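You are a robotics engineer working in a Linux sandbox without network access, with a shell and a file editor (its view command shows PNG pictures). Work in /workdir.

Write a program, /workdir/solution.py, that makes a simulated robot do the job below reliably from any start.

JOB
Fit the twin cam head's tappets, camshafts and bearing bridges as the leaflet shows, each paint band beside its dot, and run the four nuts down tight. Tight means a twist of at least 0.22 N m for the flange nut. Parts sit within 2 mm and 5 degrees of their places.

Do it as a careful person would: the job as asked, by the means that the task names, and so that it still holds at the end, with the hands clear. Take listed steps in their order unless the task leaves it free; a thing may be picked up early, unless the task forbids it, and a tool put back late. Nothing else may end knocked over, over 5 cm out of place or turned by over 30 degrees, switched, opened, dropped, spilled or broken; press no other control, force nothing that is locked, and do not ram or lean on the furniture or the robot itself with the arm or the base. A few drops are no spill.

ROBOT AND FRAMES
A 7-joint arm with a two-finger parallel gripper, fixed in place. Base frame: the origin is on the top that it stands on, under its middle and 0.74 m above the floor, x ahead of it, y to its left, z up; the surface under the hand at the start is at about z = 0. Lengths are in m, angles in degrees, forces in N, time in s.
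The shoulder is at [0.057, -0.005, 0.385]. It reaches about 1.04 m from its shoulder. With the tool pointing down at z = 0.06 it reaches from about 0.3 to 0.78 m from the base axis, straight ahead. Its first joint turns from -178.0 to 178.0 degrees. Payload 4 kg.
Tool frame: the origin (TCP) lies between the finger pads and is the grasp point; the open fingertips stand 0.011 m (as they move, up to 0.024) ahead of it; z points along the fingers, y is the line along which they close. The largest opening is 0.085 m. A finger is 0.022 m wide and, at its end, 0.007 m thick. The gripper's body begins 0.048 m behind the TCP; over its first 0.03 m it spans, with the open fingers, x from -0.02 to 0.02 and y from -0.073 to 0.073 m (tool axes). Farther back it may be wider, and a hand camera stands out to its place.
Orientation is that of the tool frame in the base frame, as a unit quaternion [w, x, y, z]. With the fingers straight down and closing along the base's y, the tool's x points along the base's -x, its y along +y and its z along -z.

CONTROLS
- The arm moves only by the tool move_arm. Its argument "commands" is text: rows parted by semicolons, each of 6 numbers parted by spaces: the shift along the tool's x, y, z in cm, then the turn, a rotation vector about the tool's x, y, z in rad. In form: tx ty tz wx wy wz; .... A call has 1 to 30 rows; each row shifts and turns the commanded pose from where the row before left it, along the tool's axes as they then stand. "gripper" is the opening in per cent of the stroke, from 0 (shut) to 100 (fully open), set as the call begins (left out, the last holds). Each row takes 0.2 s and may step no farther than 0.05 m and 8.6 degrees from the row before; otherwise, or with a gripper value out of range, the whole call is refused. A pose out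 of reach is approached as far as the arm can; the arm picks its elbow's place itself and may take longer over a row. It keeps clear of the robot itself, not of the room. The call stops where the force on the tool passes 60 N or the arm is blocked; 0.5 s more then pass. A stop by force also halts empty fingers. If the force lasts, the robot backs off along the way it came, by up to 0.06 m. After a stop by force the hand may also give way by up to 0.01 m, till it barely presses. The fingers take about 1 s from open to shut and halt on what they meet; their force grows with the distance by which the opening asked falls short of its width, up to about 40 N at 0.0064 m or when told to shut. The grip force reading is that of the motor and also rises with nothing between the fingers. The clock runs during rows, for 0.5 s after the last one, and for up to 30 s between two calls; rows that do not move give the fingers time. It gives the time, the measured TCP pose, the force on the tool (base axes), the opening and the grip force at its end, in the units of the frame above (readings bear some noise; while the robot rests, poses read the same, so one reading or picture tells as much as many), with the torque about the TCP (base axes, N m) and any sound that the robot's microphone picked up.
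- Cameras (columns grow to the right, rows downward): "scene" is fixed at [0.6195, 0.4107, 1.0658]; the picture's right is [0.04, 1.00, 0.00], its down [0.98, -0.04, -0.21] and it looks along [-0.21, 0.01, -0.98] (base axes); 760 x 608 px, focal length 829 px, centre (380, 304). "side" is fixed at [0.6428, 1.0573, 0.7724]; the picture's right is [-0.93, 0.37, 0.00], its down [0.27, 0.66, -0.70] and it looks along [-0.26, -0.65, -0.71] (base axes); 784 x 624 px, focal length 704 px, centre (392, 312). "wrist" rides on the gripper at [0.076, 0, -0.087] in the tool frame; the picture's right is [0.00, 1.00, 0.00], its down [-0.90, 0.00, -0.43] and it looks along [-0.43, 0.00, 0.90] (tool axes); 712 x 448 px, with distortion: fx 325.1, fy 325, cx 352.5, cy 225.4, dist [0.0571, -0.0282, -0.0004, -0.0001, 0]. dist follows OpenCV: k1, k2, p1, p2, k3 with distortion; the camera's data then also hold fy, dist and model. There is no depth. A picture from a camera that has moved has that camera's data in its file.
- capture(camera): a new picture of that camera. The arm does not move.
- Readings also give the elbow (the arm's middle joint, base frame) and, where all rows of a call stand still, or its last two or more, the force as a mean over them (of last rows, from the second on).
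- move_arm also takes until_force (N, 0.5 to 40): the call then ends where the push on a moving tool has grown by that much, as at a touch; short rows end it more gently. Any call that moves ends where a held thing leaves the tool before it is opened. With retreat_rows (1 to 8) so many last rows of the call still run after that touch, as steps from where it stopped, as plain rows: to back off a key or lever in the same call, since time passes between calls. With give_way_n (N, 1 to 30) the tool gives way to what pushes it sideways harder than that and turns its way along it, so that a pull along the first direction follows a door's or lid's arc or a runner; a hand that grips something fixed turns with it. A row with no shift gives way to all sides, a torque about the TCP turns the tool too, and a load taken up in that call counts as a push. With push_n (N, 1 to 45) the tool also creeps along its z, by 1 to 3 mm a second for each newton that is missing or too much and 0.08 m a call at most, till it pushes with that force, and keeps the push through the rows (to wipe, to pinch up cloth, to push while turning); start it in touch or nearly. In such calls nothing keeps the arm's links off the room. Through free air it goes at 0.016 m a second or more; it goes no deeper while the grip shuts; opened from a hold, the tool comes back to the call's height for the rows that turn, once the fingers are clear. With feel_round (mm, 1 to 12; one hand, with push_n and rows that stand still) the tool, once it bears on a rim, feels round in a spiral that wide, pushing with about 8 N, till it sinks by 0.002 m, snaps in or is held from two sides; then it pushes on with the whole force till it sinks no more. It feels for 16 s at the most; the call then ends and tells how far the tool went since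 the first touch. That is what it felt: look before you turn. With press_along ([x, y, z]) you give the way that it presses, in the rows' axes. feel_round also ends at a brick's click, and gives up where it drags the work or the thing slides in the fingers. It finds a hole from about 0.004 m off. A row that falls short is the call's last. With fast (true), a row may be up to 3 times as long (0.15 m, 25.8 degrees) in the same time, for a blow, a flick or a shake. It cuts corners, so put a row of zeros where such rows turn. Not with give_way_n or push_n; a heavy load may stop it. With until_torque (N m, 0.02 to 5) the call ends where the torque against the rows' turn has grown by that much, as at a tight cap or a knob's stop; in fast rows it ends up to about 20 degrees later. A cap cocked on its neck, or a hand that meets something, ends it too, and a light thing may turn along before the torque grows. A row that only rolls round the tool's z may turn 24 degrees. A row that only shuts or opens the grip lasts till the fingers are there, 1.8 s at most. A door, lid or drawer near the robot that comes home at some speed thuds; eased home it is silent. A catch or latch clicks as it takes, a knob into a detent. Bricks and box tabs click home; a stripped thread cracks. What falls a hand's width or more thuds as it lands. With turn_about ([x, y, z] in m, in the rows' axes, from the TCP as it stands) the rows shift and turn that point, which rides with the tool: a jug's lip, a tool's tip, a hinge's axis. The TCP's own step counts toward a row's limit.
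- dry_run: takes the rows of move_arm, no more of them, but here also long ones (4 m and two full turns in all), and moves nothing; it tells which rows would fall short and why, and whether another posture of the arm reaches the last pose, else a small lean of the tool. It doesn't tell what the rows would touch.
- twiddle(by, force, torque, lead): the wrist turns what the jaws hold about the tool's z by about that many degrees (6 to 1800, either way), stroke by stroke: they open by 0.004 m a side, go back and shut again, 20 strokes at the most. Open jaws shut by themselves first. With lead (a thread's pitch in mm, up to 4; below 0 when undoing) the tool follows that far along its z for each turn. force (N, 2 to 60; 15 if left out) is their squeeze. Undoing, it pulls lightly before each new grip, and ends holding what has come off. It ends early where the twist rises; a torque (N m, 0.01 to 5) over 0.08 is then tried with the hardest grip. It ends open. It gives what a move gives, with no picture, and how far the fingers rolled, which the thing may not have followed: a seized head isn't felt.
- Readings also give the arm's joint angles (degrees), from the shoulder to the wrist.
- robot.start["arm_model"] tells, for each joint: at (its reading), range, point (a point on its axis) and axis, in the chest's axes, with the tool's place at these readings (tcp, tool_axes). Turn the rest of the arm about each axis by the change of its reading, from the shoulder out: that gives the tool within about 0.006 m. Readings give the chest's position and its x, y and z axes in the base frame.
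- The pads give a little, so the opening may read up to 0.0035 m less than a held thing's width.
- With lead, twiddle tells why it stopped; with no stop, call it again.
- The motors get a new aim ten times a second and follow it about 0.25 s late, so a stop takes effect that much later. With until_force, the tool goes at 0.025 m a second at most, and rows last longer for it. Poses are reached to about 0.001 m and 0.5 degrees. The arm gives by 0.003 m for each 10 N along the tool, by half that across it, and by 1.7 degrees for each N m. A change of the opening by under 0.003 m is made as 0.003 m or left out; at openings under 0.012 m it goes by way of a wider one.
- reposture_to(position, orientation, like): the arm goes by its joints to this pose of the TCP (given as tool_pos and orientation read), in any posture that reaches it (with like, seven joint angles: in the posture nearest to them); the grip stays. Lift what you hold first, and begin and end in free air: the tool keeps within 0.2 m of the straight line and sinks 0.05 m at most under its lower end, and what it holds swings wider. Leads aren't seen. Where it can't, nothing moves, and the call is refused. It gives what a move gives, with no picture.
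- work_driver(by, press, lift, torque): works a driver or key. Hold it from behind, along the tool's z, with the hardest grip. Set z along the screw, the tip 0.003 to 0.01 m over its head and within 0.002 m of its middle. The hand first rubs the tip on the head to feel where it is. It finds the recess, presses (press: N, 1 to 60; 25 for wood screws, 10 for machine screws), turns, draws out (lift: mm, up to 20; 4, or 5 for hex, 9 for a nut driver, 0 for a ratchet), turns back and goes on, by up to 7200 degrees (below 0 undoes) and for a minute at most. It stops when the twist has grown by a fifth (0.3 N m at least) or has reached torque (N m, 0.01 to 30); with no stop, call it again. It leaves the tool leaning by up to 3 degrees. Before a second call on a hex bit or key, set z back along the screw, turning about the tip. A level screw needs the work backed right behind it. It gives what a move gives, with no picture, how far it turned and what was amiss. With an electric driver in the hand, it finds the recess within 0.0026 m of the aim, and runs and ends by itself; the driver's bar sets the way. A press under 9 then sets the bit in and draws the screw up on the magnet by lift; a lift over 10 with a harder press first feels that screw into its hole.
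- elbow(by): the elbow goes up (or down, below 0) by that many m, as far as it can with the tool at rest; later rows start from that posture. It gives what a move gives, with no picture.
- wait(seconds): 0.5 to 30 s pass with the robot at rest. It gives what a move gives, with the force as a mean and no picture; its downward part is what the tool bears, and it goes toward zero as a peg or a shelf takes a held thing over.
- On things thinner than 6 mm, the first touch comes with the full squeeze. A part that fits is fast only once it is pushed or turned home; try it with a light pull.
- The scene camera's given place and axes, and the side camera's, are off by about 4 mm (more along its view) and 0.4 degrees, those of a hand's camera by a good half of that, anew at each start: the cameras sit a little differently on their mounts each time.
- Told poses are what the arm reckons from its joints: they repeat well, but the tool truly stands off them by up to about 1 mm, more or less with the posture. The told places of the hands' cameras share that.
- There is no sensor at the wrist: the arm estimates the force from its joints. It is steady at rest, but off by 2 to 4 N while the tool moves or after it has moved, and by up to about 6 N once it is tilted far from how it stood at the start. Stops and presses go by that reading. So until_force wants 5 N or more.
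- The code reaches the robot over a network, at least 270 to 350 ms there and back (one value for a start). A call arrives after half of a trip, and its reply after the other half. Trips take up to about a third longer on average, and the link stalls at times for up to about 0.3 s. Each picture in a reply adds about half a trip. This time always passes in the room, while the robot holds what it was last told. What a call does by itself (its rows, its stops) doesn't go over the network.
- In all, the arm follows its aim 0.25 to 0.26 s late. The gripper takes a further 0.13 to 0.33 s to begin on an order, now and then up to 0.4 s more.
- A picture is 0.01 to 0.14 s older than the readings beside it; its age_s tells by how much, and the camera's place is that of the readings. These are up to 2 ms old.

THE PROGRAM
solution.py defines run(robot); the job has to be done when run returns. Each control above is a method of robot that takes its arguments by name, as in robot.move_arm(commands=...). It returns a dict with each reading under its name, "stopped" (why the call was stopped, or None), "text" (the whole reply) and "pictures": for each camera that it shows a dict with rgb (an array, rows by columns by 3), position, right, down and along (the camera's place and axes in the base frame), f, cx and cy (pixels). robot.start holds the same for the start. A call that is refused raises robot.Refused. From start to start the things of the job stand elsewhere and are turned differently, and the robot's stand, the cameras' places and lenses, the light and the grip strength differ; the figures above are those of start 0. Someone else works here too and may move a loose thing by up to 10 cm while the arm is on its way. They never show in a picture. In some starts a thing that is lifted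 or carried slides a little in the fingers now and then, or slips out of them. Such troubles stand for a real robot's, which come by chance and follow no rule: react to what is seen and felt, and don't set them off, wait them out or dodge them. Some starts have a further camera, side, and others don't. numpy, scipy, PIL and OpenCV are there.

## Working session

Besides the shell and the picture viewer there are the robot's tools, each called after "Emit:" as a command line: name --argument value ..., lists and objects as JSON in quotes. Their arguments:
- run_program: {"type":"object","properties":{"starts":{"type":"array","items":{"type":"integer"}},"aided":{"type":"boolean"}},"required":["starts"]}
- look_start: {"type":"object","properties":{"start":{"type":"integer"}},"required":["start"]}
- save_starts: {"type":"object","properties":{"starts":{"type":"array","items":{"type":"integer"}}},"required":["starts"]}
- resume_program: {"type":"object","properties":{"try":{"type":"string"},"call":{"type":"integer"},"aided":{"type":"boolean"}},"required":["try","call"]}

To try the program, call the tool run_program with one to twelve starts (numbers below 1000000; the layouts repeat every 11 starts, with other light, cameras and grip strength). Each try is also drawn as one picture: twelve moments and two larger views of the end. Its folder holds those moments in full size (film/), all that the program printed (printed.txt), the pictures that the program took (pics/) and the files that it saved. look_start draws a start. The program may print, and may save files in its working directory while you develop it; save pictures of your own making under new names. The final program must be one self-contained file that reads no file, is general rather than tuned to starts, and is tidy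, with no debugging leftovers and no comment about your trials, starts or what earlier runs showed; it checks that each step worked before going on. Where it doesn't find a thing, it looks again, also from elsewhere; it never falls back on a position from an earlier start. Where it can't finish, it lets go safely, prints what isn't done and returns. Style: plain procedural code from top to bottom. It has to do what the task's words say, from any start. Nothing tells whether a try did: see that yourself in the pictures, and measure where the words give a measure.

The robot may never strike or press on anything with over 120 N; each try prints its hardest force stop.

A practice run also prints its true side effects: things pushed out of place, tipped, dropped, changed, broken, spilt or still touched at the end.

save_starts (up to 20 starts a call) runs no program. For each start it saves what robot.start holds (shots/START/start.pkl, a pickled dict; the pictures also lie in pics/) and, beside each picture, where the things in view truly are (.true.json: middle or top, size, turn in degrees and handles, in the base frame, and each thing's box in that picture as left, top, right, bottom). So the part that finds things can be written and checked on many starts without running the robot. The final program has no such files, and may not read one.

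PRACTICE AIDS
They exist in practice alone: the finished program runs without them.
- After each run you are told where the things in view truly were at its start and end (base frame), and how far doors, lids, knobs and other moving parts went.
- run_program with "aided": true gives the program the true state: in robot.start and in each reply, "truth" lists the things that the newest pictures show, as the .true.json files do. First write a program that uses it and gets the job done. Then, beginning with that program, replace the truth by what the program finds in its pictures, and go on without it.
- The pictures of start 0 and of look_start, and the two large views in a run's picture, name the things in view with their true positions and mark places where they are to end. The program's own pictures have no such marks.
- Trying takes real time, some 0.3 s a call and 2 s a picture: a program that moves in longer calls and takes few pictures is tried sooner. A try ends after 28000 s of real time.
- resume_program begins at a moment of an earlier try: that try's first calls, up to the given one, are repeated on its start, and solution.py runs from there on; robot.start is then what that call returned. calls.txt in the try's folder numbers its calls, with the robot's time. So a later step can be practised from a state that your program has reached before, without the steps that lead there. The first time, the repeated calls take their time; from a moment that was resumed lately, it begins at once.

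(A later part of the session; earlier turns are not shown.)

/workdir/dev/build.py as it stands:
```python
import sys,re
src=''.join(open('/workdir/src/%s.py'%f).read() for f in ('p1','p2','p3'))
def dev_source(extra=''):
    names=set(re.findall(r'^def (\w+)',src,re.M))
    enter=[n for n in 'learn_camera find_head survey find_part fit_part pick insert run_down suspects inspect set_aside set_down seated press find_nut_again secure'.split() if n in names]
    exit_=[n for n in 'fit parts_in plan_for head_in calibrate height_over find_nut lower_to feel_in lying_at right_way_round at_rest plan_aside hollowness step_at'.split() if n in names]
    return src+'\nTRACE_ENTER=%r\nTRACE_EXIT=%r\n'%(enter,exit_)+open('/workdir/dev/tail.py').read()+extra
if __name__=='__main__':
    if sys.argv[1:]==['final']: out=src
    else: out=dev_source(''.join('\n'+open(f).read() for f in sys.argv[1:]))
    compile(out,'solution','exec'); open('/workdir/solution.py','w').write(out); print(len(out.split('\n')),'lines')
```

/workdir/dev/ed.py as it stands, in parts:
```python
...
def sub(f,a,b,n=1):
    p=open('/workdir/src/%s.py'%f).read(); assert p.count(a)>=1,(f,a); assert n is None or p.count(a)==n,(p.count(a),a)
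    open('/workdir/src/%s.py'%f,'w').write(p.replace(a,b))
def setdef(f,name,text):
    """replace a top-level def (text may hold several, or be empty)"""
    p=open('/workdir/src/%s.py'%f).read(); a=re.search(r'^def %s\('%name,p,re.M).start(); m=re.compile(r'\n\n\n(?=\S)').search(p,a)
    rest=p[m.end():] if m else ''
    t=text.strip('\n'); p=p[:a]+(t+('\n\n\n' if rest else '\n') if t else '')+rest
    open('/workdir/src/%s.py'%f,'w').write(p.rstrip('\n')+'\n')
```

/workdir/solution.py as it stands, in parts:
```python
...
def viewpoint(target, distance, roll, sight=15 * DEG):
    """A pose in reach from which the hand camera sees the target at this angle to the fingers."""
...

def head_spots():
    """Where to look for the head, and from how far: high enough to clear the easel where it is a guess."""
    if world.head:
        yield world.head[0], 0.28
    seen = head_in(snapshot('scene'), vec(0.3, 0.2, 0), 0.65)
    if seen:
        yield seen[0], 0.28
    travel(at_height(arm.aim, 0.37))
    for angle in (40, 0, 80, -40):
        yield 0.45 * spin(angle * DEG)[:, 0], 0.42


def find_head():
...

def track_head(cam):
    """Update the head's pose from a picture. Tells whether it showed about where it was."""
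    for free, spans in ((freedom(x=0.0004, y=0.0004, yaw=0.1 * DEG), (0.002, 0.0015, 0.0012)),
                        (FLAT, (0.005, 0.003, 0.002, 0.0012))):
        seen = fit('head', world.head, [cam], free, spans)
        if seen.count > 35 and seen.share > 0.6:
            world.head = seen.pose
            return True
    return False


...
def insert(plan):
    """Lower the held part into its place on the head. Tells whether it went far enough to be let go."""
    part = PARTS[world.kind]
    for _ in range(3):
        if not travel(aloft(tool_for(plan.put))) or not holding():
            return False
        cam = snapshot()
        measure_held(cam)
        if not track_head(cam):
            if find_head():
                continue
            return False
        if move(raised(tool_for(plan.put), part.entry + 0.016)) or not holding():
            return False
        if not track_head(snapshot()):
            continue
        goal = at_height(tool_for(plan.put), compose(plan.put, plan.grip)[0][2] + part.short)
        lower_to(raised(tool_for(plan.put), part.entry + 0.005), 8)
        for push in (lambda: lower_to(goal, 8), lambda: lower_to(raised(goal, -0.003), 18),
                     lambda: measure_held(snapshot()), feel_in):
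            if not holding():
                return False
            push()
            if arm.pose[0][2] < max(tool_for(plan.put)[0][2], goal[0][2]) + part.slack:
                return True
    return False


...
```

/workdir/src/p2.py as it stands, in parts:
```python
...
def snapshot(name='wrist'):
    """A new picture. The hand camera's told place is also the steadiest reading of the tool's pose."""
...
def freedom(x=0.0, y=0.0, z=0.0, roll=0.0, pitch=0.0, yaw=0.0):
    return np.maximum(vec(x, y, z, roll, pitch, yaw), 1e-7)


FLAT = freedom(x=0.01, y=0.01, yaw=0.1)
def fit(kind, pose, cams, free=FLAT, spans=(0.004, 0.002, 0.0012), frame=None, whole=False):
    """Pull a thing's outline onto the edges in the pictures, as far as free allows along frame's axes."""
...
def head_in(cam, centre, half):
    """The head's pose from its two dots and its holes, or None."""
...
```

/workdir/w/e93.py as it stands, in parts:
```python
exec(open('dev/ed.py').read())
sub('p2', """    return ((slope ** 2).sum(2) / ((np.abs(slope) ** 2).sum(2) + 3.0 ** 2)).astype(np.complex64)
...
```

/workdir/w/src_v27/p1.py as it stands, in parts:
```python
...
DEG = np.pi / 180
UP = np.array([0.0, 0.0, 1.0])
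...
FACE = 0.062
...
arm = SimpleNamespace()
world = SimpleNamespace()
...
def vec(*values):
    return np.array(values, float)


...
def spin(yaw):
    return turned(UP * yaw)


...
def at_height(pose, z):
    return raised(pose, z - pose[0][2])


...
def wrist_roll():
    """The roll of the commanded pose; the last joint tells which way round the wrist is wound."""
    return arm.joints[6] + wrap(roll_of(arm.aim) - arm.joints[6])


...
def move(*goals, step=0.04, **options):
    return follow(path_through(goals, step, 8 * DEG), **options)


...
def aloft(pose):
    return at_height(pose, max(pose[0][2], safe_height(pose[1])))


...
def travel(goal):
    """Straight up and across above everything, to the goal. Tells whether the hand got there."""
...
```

```bash
cd /workdir && grep -h -B2 -A3 "push_n=25" runs/036_start68/log.txt runs/036_start56/log.txt | cut -c1-330 | sed 's/^ *//' ; echo; grep -h "push_n=25" runs/036*/log.txt | sed 's/^ *//' | sed -E 's/<[^>]*> //' | cut -c1-200; paste <(awk '{print $1,$2,$4}' runs/035_start56/calls.txt) | awk '{d=$2-p; p=$2; printf "%s:%s%.1f ", $1, substr($3,1,1), d}' | tr ' ' '\n' | awk -F: '$1>=340' | tr '\n' ' ' | fold -w 200
```

```text
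#435 t714.9 2r <[453.2 337.7 131.4] y-173.3 l[ 0.1 -0. ]> e[ 0.2 -0.8  0.2] F[ 1.9  0.3 -0.7] T0.00 g20.7/0 j7 112  
#436 t716.4 1r <[453.3 338.7 131.8] y-173.3 l[-0.  -0.1]> e[0.3 0.2 0.6] F[ 1.4  3.1 -0.2] T-0.03 g12.9/31 j7 112 gap=0 
#437 t719.6 12r <[455.4 338.5 128.5] y168.9 l[-0.3 -0. ]> e[ 2.4 -0.  -2.7] F[-3.7 -5.1 46. ] T0.06 g14.3/30 j7 96 push_n=25 
#438 t721.6 6r <[455.5 338.4 128.8] y168.7 l[-0.3  0.2]> e[ 0.1 -0.1  0.3] F[4.  0.9 2.8] T0.18 g14.3/31 j7 96 push_n=3 
#439 t723.4 1r <[453.9 337.7 128. ] y168.7 l[-0.1  0.3]> e[-1.6 -0.7 -0.8] F[ 2.  -1.1  2.3] T0.09 g20.7/0 j7 96 gap=0.021 
#440 t724.6 2r <[453.7 338.4 161.9] y168.7 l[-0.1 -0.1]> e[-1.8  0.  -1.9] F[ 1.3 -0.2 -0.5] T-0.16 g20.7/0 j7 98  
--
#522 t888.8 2r <[435.5 245.8 130.9] y156.2 l[ 0.2 -0.2]> e[ 0.4 -0.4 -0.3] F[ 1.1  0.3 -0.1] T0.10 g20.7/0 j7 86  
#523 t890.2 1r <[435.8 246.1 130.7] y156.1 l[ 0.2 -0.2]> e[ 0.7 -0.1 -0.5] F[1.3 0.7 0.9] T0.03 g12.9/30 j7 86 gap=0 
#524 t893.4 12r <[437.2 245.8 128.5] y138.5 l[-0.4 -0.2]> e[ 2.1 -0.4 -2.7] F[-2.  -4.3 28.8] T0.01 g14.3/31 j7 72 push_n=25 
#525 t895.5 6r <[437.2 245.8 128.6] y138.2 l[-0.3  0. ]> e[0.  0.  0.1] F[6.1 1.1 1.4] T0.02 g14.3/31 j7 72 push_n=3 
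#526 t897.3 1r <[437.2 245.8 128.5] y138.3 l[-0.3  0. ]> e[ 0.   0.  -0.1] F[ 2.4  0.9 -0.5] T-0.04 g20.7/0 j7 72 gap=0.021 
#527 t898.6 2r <[435.7 245.4 162.4] y138.1 tilt180 to0> e[-1.5 -0.4 -1.2] F[ 1.  -0.8  0.1] T0.01 g20.7/0 j7 74  
--
#615 t1079.1 2r <[255.2 384.1 130.7] y-143.6 l[0.1 0.3]> e[ 0.1  0.3 -0.4] F[ 1.5 -0.4 -0.7] T0.19 g20.7/0 j7 105  
#616 t1080.6 1r <[254.8 384.6 130.8] y-143.6 l[-0.   0.3]> e[-0.3  0.8 -0.3] F[ 0.4  1.3 -0.7] T0.30 g12.9/31 j7 105 gap=0 
#617 t1083.8 12r <[257.  385.2 128.8] y-161.2 l[-0.1 -0.1]> e[ 1.9  1.4 -2.3] F[ 0.2 -3.2 25.3] T0.21 g14.3/31 j7 90 push_n=25 
#618 t1085.8 6r <[257.  385.1 128.8] y-161.4 tilt180 to0> e[ 0.  -0.1  0. ] F[2.3 2.  2.6] T0.11 g14.3/31 j7 90 push_n=3 
#619 t1087.7 1r <[257.  385.1 128.8] y-161.4 l[-0.  -0.1]> e[0. 0. 0.] F[ 0.9 -0.4 -0.4] T0.03 g20.7/0 j7 90 gap=0.021 
#620 t1088.9 2r <[255.2 383.8 162.1] y-161.4 l[-0.1 -0.1]> e[-1.8 -1.3 -1.7] F[ 1.9 -1.3 -1. ] T-0.13 g20.7/0 j7 93  
--
#714 t1282.0 1r <[235.9 290.5 130.7] y-173.3 l[0.2 0.2]> e[ 0.2  0.7 -0. ] F[ 1.6 -0.1  0.8] T-0.06 g20.7/0 j7 78  
#715 t1283.6 1r <[235.7 290.2 130.7] y-173.5 l[-0.3  0.1]> e[ 0.   0.4 -0. ] F[ 1.8 -0.1  1. ] T0.04 g12.9/31 j7 77 gap=0 
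#716 t1286.9 12r <[236.4 289.7 128.9] y169.0 l[-0.6  0.1]> e[ 0.7 -0.1 -1.8] F[ 2.3 -6.  25.8] T0.37 g14.3/30 j7 63 push_n=25 
#717 t1288.9 6r <[236.4 289.7 129. ] y168.7 l[-0.5 -0. ]> e[0.  0.  0.1] F[ 4.3 -2.4  3.8] T0.24 g14.3/31 j7 63 push_n=3 
#718 t1290.8 1r <[236.3 289.7 129. ] y168.7 l[-0.5 -0. ]> e[-0.1  0.   0. ] F[ 1.4 -0.5  0.7] T0.18 g20.7/0 j7 63 gap=0.021 
#719 t1292.2 2r <[236.2 289.5 163.1] y168.9 l[-0.2  0.1]> e[-0.2 -0.2 -0.9] F[ 2.3 -0.1  0.4] T0.01 g20.7/0 j7 68  
--
#354 t634.5 2r <[497.3 446.3 131.7] y160.4 l[-0.1  0.1]> e[-0.3  0.3  0.9] F[ 1.1  0.3 -0.3] T-0.08 g21.3/0 j7 89  
#355 t636.1 1r <[497.1 446.  130.1] y160.5 l[-0.   0.1]> e[-0.5 -0.  -0.7] F[ 1.3 -0.5 -0.7] T0.06 g12.9/29 j7 89 gap=0 
#356 t639.4 12r <[499.2 446.5 128.7] y142.9 l[-0.3  0. ]> e[ 1.6  0.5 -2.1] F[-4.6 -8.4 25.6] T0.22 g14.4/29 j7 73 push_n=25 
#357 t641.5 6r <[499.2 446.6 129. ] y142.8 l[-0.3 -0.1]> e[0.  0.1 0.3] F[ 2.5 -1.   2.4] T0.05 g14.4/29 j7 73 push_n=3 
#358 t642.9 1r <[497.6 446.8 128.3] y142.8 l[0.  0.3]> e[-1.6  0.2 -0.7] F[ 0.1 -0.6  2.9] T-0.05 g20.7/1 j7 73 gap=0.021 
#359 t644.3 2r <[498.  446.  161.2] y142.8 l[ 0.  -0.1]> e[-1.2 -0.6 -2.8] F[ 0.4  1.1 -0.3] T-0.06 g20.7/0 j7 74  
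--
#441 t818.6 7r <[485.1 355.3 131.4] y159.4 l[-0.1  0.1]> e[-0.1  1.1  0.2] F[ 1.5 -0.5  0. ] T0.05 g21.3/0 j7 87  
#442 t820.2 1r <[484.8 354.1 131.1] y159.6 l[-0.2  0.3]> e[-0.4 -0.1 -0.1] F[ 0.4 -3.3  0.7] T0.12 g12.9/28 j7 88 gap=0 
#443 t823.5 12r <[488.5 355.5 128.6] y141.7 l[-0.2 -0.5]> e[ 3.3  1.3 -2.6] F[-2.5 -6.3 24.5] T0.18 g14.7/29 j7 72 push_n=25 
#444 t825.6 6r <[488.6 355.6 128.7] y141.5 l[-0.1 -0.7]> e[0.1 0.1 0.1] F[4.3 0.6 3.3] T0.05 g14.7/29 j7 72 push_n=3 
#445 t827.4 1r <[488.6 355.6 128.6] y141.6 l[-0.1 -0.5]> e[ 0.   0.  -0.1] F[ 1.6  0.5 -0.3] T-0.07 g20.7/0 j7 72 gap=0.021 
#446 t828.7 2r <[485.6 355.  161.1] y141.6 l[-0.2 -0.1]> e[-3.  -0.6 -2.6] F[-0.4  1.5  0.2] T-0.11 g20.7/0 j7 73  
--
#525 t1001.7 2r <[297.2 479.7 131.6] y-137.8 l[0.1 0.2]> e[0.8 0.1 0.4] F[0.3 0.  1. ] T0.16 g20.7/0 j7 126  
#526 t1003.2 1r <[296.8 479.9 131.4] y-137.9 l[0.1 0.2]> e[0.4 0.3 0.2] F[-0.2  0.6  1.1] T0.15 g12.9/28 j7 126 gap=0 
#527 t1006.6 12r <[300.  482.2 129.1] y-155.8 l[-0.2 -0.1]> e[ 3.6  2.6 -2.1] F[ 2.5 -3.2 25.7] T0.28 g14.4/29 j7 111 push_n=25 
#528 t1008.7 6r <[299.9 482.1 129.2] y-156.1 l[-0.2 -0.1]> e[-0.1 -0.1  0.1] F[5.3 4.5 3.6] T0.15 g14.4/29 j7 111 push_n=3 
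#529 t1010.6 1r <[299.9 482.1 129.1] y-156.0 l[-0.2 -0.1]> e[ 0.   0.  -0.1] F[1.  1.1 0.4] T0.06 g20.7/0 j7 111 gap=0.021 
#530 t1012.0 2r <[296.5 480.6 161.4] y-156.0 l[0.1 0.1]> e[-3.4 -1.5 -2.8] F[ 0.2  1.2 -0.1] T-0.24 g20.7/0 j7 112  
--
#624 t1209.7 2r <[285.5 387.2 130.4] y-169.4 l[ 0.1 -0.1]> e[ 0.2 -0.5 -0.3] F[0.2 1.4 1.1] T0.00 g20.7/0 j7 95  
#625 t1211.4 1r <[285.3 387.7 130.6] y-169.4 l[ 0.1 -0.1]> e[-0.   0.  -0.1] F[0.1 2.3 1.4] T-0.10 g12.9/30 j7 95 gap=0 
#626 t1214.7 12r <[287.  387.4 128.8] y172.7 l[-0.5 -0.1]> e[ 1.7 -0.3 -1.9] F[-3.2 -6.1 24.3] T0.29 g14.4/29 j7 80 push_n=25 
#627 t1216.7 6r <[287.  387.4 128.9] y172.4 l[-0.3 -0.1]> e[0.  0.  0.1] F[ 0.5 -0.1  2.5] T0.16 g14.4/29 j7 80 push_n=3 
#628 t1218.2 1r <[285.1 387.5 128.2] y172.7 l[ 0.  -0.1]> e[-1.9  0.1 -0.7] F[-1.5 -0.3  2.1] T0.09 g20.7/0 j7 80 gap=0.021 
#629 t1219.4 2r <[286.2 387.3 163.7] y172.5 l[-0.1 -0.1]> e[-0.8 -0.1 -0.2] F[-0.1 -0.3  0.7] T-0.19 g20.7/0 j7 82  

#356 t639.4 12r e[ 1.6  0.5 -2.1] F[-4.6 -8.4 25.6] T0.22 g14.4/29 j7 73 push_n=25 
#443 t823.5 12r e[ 3.3  1.3 -2.6] F[-2.5 -6.3 24.5] T0.18 g14.7/29 j7 72 push_n=25 
#527 t1006.6 12r e[ 3.6  2.6 -2.1] F[ 2.5 -3.2 25.7] T0.28 g14.4/29 j7 111 push_n=25 
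#626 t1214.7 12r e[ 1.7 -0.3 -1.9] F[-3.2 -6.1 24.3] T0.29 g14.4/29 j7 80 push_n=25 
#372 t611.1 12r e[ 0.7  0.1 -2.8] F[-2.7 -2.5 22.6] T0.13 g14.9/27 j7 95 push_n=25 
#447 t778.0 12r e[ 1.9 -1.  -2.1] F[-2.2 -6.3 23.4] T0.36 g14.4/27 j7 75 push_n=25 
#541 t960.9 12r e[ 1.9 -0.6 -2.8] F[-5.2 -5.7 25.4] T0.27 g14.9/27 j7 97 push_n=25 
#681 t1201.4 12r e[ 1.2  0.  -2.6] F[-4.3 -8.9 26.3] T0.34 g14.4/28 j7 95 push_n=25 
#437 t719.6 12r e[ 2.4 -0.  -2.7] F[-3.7 -5.1 46. ] T0.06 g14.3/30 j7 96 push_n=25 
#524 t893.4 12r e[ 2.1 -0.4 -2.7] F[-2.  -4.3 28.8] T0.01 g14.3/31 j7 72 push_n=25 
#617 t1083.8 12r e[ 1.9  1.4 -2.3] F[ 0.2 -3.2 25.3] T0.21 g14.3/31 j7 90 push_n=25 
#716 t1286.9 12r e[ 0.7 -0.1 -1.8] F[ 2.3 -6.  25.8] T0.37 g14.3/30 j7 63 push_n=25 
#477 t937.6 12r e[ 2.2 -0.2 -2.6] F[-1.1 -4.9 16.2] T-0.03 g14.8/33 j7 83 push_n=25 
#559 t1102.0 12r e[ 3.2  1.  -2.4] F[ 2.3 -4.2 21.8] T0.08 g14.8/33 j7 106 push_n=25 
#641 t1288.4 12r e[ 3.2  1.5 -2.6] F[ 1.7 -7.4 24.6] T0.15 g14.8/32 j7 91 push_n=25 
#722 t1469.6 12r e[ 1.7  1.1 -2. ] F[ 1.3 -5.3 24.6] T0.25 g14.4/32 j7 97 push_n=25 
#581 t1067.8 12r e[ 1.5  0.7 -3.2] F[-1.6 -8.4 18.3] T0.02 g14.7/27 j7 91 push_n=25 stops so far: 2, the hardest at 87 N
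#658 t1226.7 12r e[ 1.5  1.3 -3. ] F[-2.1 -7.5 24. ] T0.12 g14.4/27 j7 104 push_n=25 stops so far: 2, the hardest at 87 N
#733 t1396.6 12r e[-0.2 -0.4 -2.3] F[-1.6 -4.2 22.6] T0.08 g14.7/27 j7 47 push_n=25 stops so far: 2, the hardest at 87 N
#807 t1562.5 12r e[ 0.7  0.9 -2.3] F[-1.4 -1.8 25.7] T0.09 g14.4/26 j7 89 push_n=25 stops so far: 2, the hardest at 87 N
#368 t648.8 12r e[ 0.1 -1.3 -3.3] F[-2.2 -2.6 17.1] T0.07 g14.7/27 j7 61 push_n=25 
#445 t808.1 12r e[ 0.8 -0.5 -2.8] F[ 0.7 -0.9 23.8] T0.06 g14.3/28 j7 91 push_n=25 
#526 t970.8 12r e[ 1.  -1.5 -2.5] F[-4.7  0.6 24.5] T0.16 g14.3/28 j7 100 push_n=25 
#608 t1149.5 12r e[ 1.3 -2.2 -2.4] F[-3.9 -2.6 22.8] T0.12 g14.7/28 j7 86 push_n=25 
340:m5.8 341:m1.4 342:m5.6 343:c0.4 344:m1.4 345:m1.6 346:m2.5 347:m1.2 348:m1.3 349:m1.3 350:m1.4 351:m3.0 352:c0.4 353:m2.5 354:m1.5 355:m1.7 356:m1.3 357:m1.9 358:m1.3 359:c0.3 360:m1.4 361:m1.5 36
2:m1.3 363:m1.3 364:m1.3 365:m1.4 366:m2.0 367:c0.4 368:m2.5 369:m1.7 370:m3.3 371:m2.0 372:m2.0 373:m1.2 374:d0.4 375:d0.4 376:m3.1 377:c0.4 378:m1.8 379:c0.4 380:m2.8 381:m1.7 382:m3.3 383:c0.3 384:
m1.6 385:c0.4 386:m1.7 387:m1.3 388:m1.4 389:m1.3 390:m1.6 391:m1.0 392:m1.3 393:c0.4 394:m1.5 395:m1.7 396:m5.4 397:m1.3 398:m1.8 399:m5.4 400:c0.4 401:m1.3 402:m1.5 403:m5.8 404:m1.3 405:m1.8 406:m5
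.4 407:c0.4 408:m1.3 409:m1.5 410:m5.4 411:m1.2 412:m1.9 413:m5.4 414:c0.4 415:m1.3 416:m1.7 417:m5.4 418:m1.2 419:m1.9 420:m5.4 421:c0.4 422:m1.3 423:m1.5 424:m5.4 425:m1.3 426:m1.9 427:m5.4 428:c0.3
 429:m1.4 430:m1.8 431:m5.5 432:m1.3 433:m1.8 434:m5.4 435:c0.4 436:m1.4 437:m1.6 438:m5.5 439:m1.2 440:m1.7 441:m5.4 442:c0.3 443:m1.4 444:m1.6 445:m6.7 446:m1.4 447:m5.5 448:c0.3 449:m1.6 450:m1.7 4
51:m3.3 452:m2.0 453:m1.9 454:m1.3 455:d0.4 456:d0.4 457:m4.7 458:c0.3 459:m1.9 460:c0.4 461:m3.0 462:m1.7 463:m4.6 464:c0.3 465:m1.6 466:c0.4 467:m1.7 468:m1.2 469:m1.8 470:m1.4 471:m1.6 472:m6.9 473
:m1.2 474:c0.4 475:m1.5 476:m1.5 477:m6.4 478:m1.5 479:m1.9 480:m5.4 481:c0.3 482:m1.4 483:m1.6 484:m5.4 485:m1.4 486:m2.4 487:m5.4 488:c0.3 489:m1.4 490:m1.7 491:m5.3 492:m1.3 493:m1.9 494:m5.3 495:c
0.4 496:m1.3 497:m1.5 498:m5.4 499:m1.2 500:m1.9 501:m5.4 502:c0.4 503:m1.3 504:m1.7 505:m5.3 506:m1.3 507:m1.9 508:m5.3 509:c0.4 510:m1.3 511:m1.7 512:m5.3 513:m1.3 514:m1.8 515:m5.5 516:c0.4 517:m1.
3 518:m1.7 519:m5.5 520:m1.3 521:m1.8 522:m5.4 523:c0.4 524:m1.5 525:m1.7 526:m2.0 527:m1.3 528:m1.3 529:m1.3 530:m1.4 531:m2.1 532:c0.4 533:m1.5 534:m1.5 535:m3.3 536:m2.0 537:m1.9 538:m1.3 539:d0.4 
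540:d0.4 541:m4.7 542:c0.3 543:m1.9 544:c0.4 545:m2.8 546:m1.7 547:m4.1 548:c0.4 549:m1.6 550:c0.4 551:m1.7 552:m1.2 553:m1.1 554:m1.9 555:m1.4 556:m1.6 557:m3.3 558:m1.2 559:c0.4 560:m2.0 561:m1.6 56
2:m5.4 563:m1.2 564:m1.9 565:m5.3 566:c0.4 567:m1.7 568:m1.5 569:m4.9 570:m1.5 571:m1.9 572:m5.1 573:c0.4 574:m1.4 575:m1.5 576:m8.0 577:m1.5 578:m2.2 579:m5.2 580:c0.4 581:m1.3 582:m1.7 583:m5.5 584:
m1.5 585:m1.9 586:m5.1 587:c0.4 588:m2.0 589:m1.7 590:m8.0 591:m1.5 592:m1.9 593:m5.1 594:c0.4 595:m1.9 596:m1.5 597:m5.6 598:m1.4 599:m1.9 600:m5.2 601:c0.3 602:m2.2 603:m1.4 604:m5.8 605:m1.4 606:m1
.7 607:m5.4 608:c0.3 609:m1.8 610:m1.6 611:m5.5 612:m1.3 613:m2.4 614:m5.3 615:c0.4 616:m1.3 617:m1.5 618:m1.4 619:m1.2 620:m1.3 621:m1.4 622:m1.4 623:c0.3 624:m1.6 625:m1.6 626:m3.3 627:m2.0 628:m1.5
 629:m1.3 630:m1.6 
```

```bash
cd /workdir && cat > w/e94.py <<'E'
exec(open('dev/ed.py').read())
setdef('p3','track_head','''def track_head(cam, share=0.6):
    """Update the head's pose from a picture. Tells whether it showed about where it was.

    A few edges, such as a held camshaft leaves in view, are enough to confirm the pose, but not to shift it.
    """
    for free, spans, count in ((freedom(x=0.0004, y=0.0004, yaw=0.1 * DEG), (0.002, 0.0015, 0.0012), 12),
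                               (FLAT, (0.005, 0.003, 0.002, 0.0012), 35)):
        seen = fit('head', world.head, [cam], free, spans)
        if seen.count > count and seen.share > share:
            world.head = seen.pose
            return True
    return False
''')
sub('p3', "        if not track_head(snapshot()):\n            continue\n", "        if not track_head(snapshot(), 0.5):\n            continue\n", 1)
setdef('p3','head_spots','''def head_spots():
    """Where to look for the head, and from how far. Only an empty hand goes to where it is a guess."""
    if world.head:
        yield world.head[0], 0.28
    seen = head_in(snapshot('scene'), vec(0.3, 0.2, 0), 0.65)
    if seen:
        yield seen[0], 0.28
    for angle in () if world.held else (40, 0, 80):
        spot = 0.45 * spin(angle * DEG)[:, 0]
        if venture(viewpoint(spot + FACE * UP, 0.42, easy_roll())):
            yield spot, 0.42
''')
setdef('p3','look_at','''def easy_roll():
    return np.clip(wrist_roll(), -140 * DEG, 140 * DEG)


def look_at(target, distance, roll=None):
    travel(aloft(viewpoint(target, distance, easy_roll() if roll is None else roll)))
    return snapshot()
''')
s=open('src/p1.py').read()
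s=s.rstrip('\n')+'''


def venture(goal):
    """Straight up to the goal's height, then slowly into unknown room, and back at a touch. Tells if it got there."""
    start = at_height(arm.aim, goal[0][2])
    travel(start)
    stopped = move(goal, until_force=15)
    if stopped:
        move(start)
    return not stopped


'''
open('src/p1.py','w').write(s)
E
tail -c 300 src/p1.py; head -c 200 src/p2.py; python3 w/e94.py && python3 dev/build.py final && diff w/final_v27.py solution.py; awk 'length>120' solution.py
```

```text
ax(safe_height(arm.aim[1]), safe_height(goal[1]))
    rise = [at_height(arm.aim, height)] if arm.aim[0][2] < height - 0.005 else []
    if move(*rise, goal) or norm(arm.pose[0] - goal[0]) > 0.01:
        return False
    if not world.held:
        lift_elbow()
        unflip_wrist()
    return True


# ---------------------------------------------------------------- seeing

def told_pose(picture):
    u, _, v = np.linalg.svd(np.array([picture['right'], picture['down'], picture['along']], float).2069 lines
485a486,497
> def venture(goal):
>     """Straight up to the goal's height, then slowly into unknown room, and back at a touch. Tells if it got there."""
>     start = at_height(arm.aim, goal[0][2])
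>     travel(start)
>     stopped = move(goal, until_force=15)
>     if stopped:
>         move(start)
>     return not stopped
> 
> 
> 
> 
881c893,894
<     return ((slope ** 2).sum(2) / ((np.abs(slope) ** 2).sum(2) + 3.0 ** 2)).astype(np.complex64)
---
>     with np.errstate(invalid='ignore'):
>         return ((slope ** 2).sum(2) / ((np.abs(slope) ** 2).sum(2) + 3.0 ** 2)).astype(np.complex64)
1188a1202,1205
> def easy_roll():
>     return np.clip(wrist_roll(), -140 * DEG, 140 * DEG)
> 
> 
1190,1192c1207
<     if roll is None:
<         roll = np.clip(wrist_roll(), -140 * DEG, 140 * DEG)
<     travel(aloft(viewpoint(target, distance, roll)))
---
>     travel(aloft(viewpoint(target, distance, easy_roll() if roll is None else roll)))
1197c1212
<     """Where to look for the head, and from how far: high enough to clear the easel where it is a guess."""
---
>     """Where to look for the head, and from how far. Only an empty hand goes to where it is a guess."""
1203,1205c1218,1221
<     travel(at_height(arm.aim, 0.37))
<     for angle in (40, 0, 80, -40):
<         yield 0.45 * spin(angle * DEG)[:, 0], 0.42
---
>     for angle in () if world.held else (40, 0, 80):
>         spot = 0.45 * spin(angle * DEG)[:, 0]
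>         if venture(viewpoint(spot + FACE * UP, 0.42, easy_roll())):
>             yield spot, 0.42
1220,1223c1236,1242
< def track_head(cam):
<     """Update the head's pose from a picture. Tells whether it showed about where it was."""
<     for free, spans in ((freedom(x=0.0004, y=0.0004, yaw=0.1 * DEG), (0.002, 0.0015, 0.0012)),
<                         (FLAT, (0.005, 0.003, 0.002, 0.0012))):
---
> def track_head(cam, share=0.6):
>     """Update the head's pose from a picture. Tells whether it showed about where it was.
> 
>     A few edges, such as a held camshaft leaves in view, are enough to confirm the pose, but not to shift it.
>     """
>     for free, spans, count in ((freedom(x=0.0004, y=0.0004, yaw=0.1 * DEG), (0.002, 0.0015, 0.0012), 12),
>                                (FLAT, (0.005, 0.003, 0.002, 0.0012), 35)):
1225c1244
<         if seen.count > 35 and seen.share > 0.6:
---
>         if seen.count > count and seen.share > share:
1763c1782
<         if not track_head(snapshot()):
---
>         if not track_head(snapshot(), 0.5):
```

```bash
cd /workdir && python3 - <<'E'
s=open('src/p1.py').read().rstrip('\n')+'\n'
open('src/p1.py','w').write(s)
E
python3 dev/build.py final; diff w/final_v27.py solution.py | head -16; for f in runs/036*/log.txt; do echo "== $f"; grep -nE "pick  False|insert  False|left the tool|heard|seated  False|run_down  (None|False)|> press|feel_in|find_nut  None|UNFLIP" $f | sed -E 's/ +/ /g; s/<\[[^>]*> //; s/e\[[^]]*\] //' | cut -c1-190; done
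```

```text
2067 lines
485a486,495
> def venture(goal):
>     """Straight up to the goal's height, then slowly into unknown room, and back at a touch. Tells if it got there."""
>     start = at_height(arm.aim, goal[0][2])
>     travel(start)
>     stopped = move(goal, until_force=15)
>     if stopped:
>         move(start)
>     return not stopped
> 
> 
881c891,892
<     return ((slope ** 2).sum(2) / ((np.abs(slope) ** 2).sum(2) + 3.0 ** 2)).astype(np.complex64)
---
>     with np.errstate(invalid='ignore'):
>         return ((slope ** 2).sum(2) / ((np.abs(slope) ** 2).sum(2) + 3.0 ** 2)).astype(np.complex64)
== runs/036_start56/log.txt
578: > press bridge <[102.5 0. 104. ] y90.0>
== runs/036_start66/log.txt
== runs/036_start67/log.txt
104: #50 t84.7 14r F[-1.3 0. 1. ] T-0.29 g0.0/28 j7 141 heard: thud ; stopped in row 7: the held thing left the tool; the commanded pose is now the measured one
105: < insert False
1161: < feel_in None
== runs/036_start68/log.txt
616: > press bridge <[102.5 0. 104. ] y90.0>
== runs/036_start69/log.txt
546: > press bridge <[-102.5 0. 104. ] y90.0>
596: > press bridge <[102.5 0. 104. ] y90.0>
== runs/036_start70/log.txt
477: < feel_in None
529: #249 t416.0 14r F[ 0.1 0.1 -0.7] T0.00 g0.0/28 j7 -60 heard: thud ; stopped in row 10: the held thing left the tool; the commanded pose is now the measured one
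530: < insert False
== runs/036_start71/log.txt
579: > press bridge <[102.5 0. 104. ] y90.0>
972: < feel_in None
== runs/036_start72/log.txt
145: #69 t117.9 16r F[0.4 0.1 1. ] T-0.18 g0.0/18 j7 43 stopped in row 5: the held thing left the tool; the commanded pose is now the measured one
146: < insert False
704: > press bridge <[-102.5 0. 104. ] y90.0>
== runs/036_start73/log.txt
484: < insert False
607: < insert False
609: #302 t532.0 19r F[-0.5 -1.4 -0.3] T0.07 g0.0/22 j7 -59 heard: thud ; stops so far: 2, the hardest at 87 N ; stopped in row 17: the held thing left the tool; the commanded pose is now th
== runs/036_start74/log.txt
675: < feel_in None
790: < feel_in None
== runs/036_start75/log.txt
487: #225 UNFLIP [ -1.3 62.6 58.4 46.6 130.7 -88.7 -95.6] -> [ -2. 61.7 54.4 46.4 -45.4 87.3 83.1]
582: > press bridge <[102.5 0. 104. ] y90.0>
== runs/036_start76/log.txt
```

```bash
cd /workdir && python3 dev/build.py
```

```text
2163 lines
```

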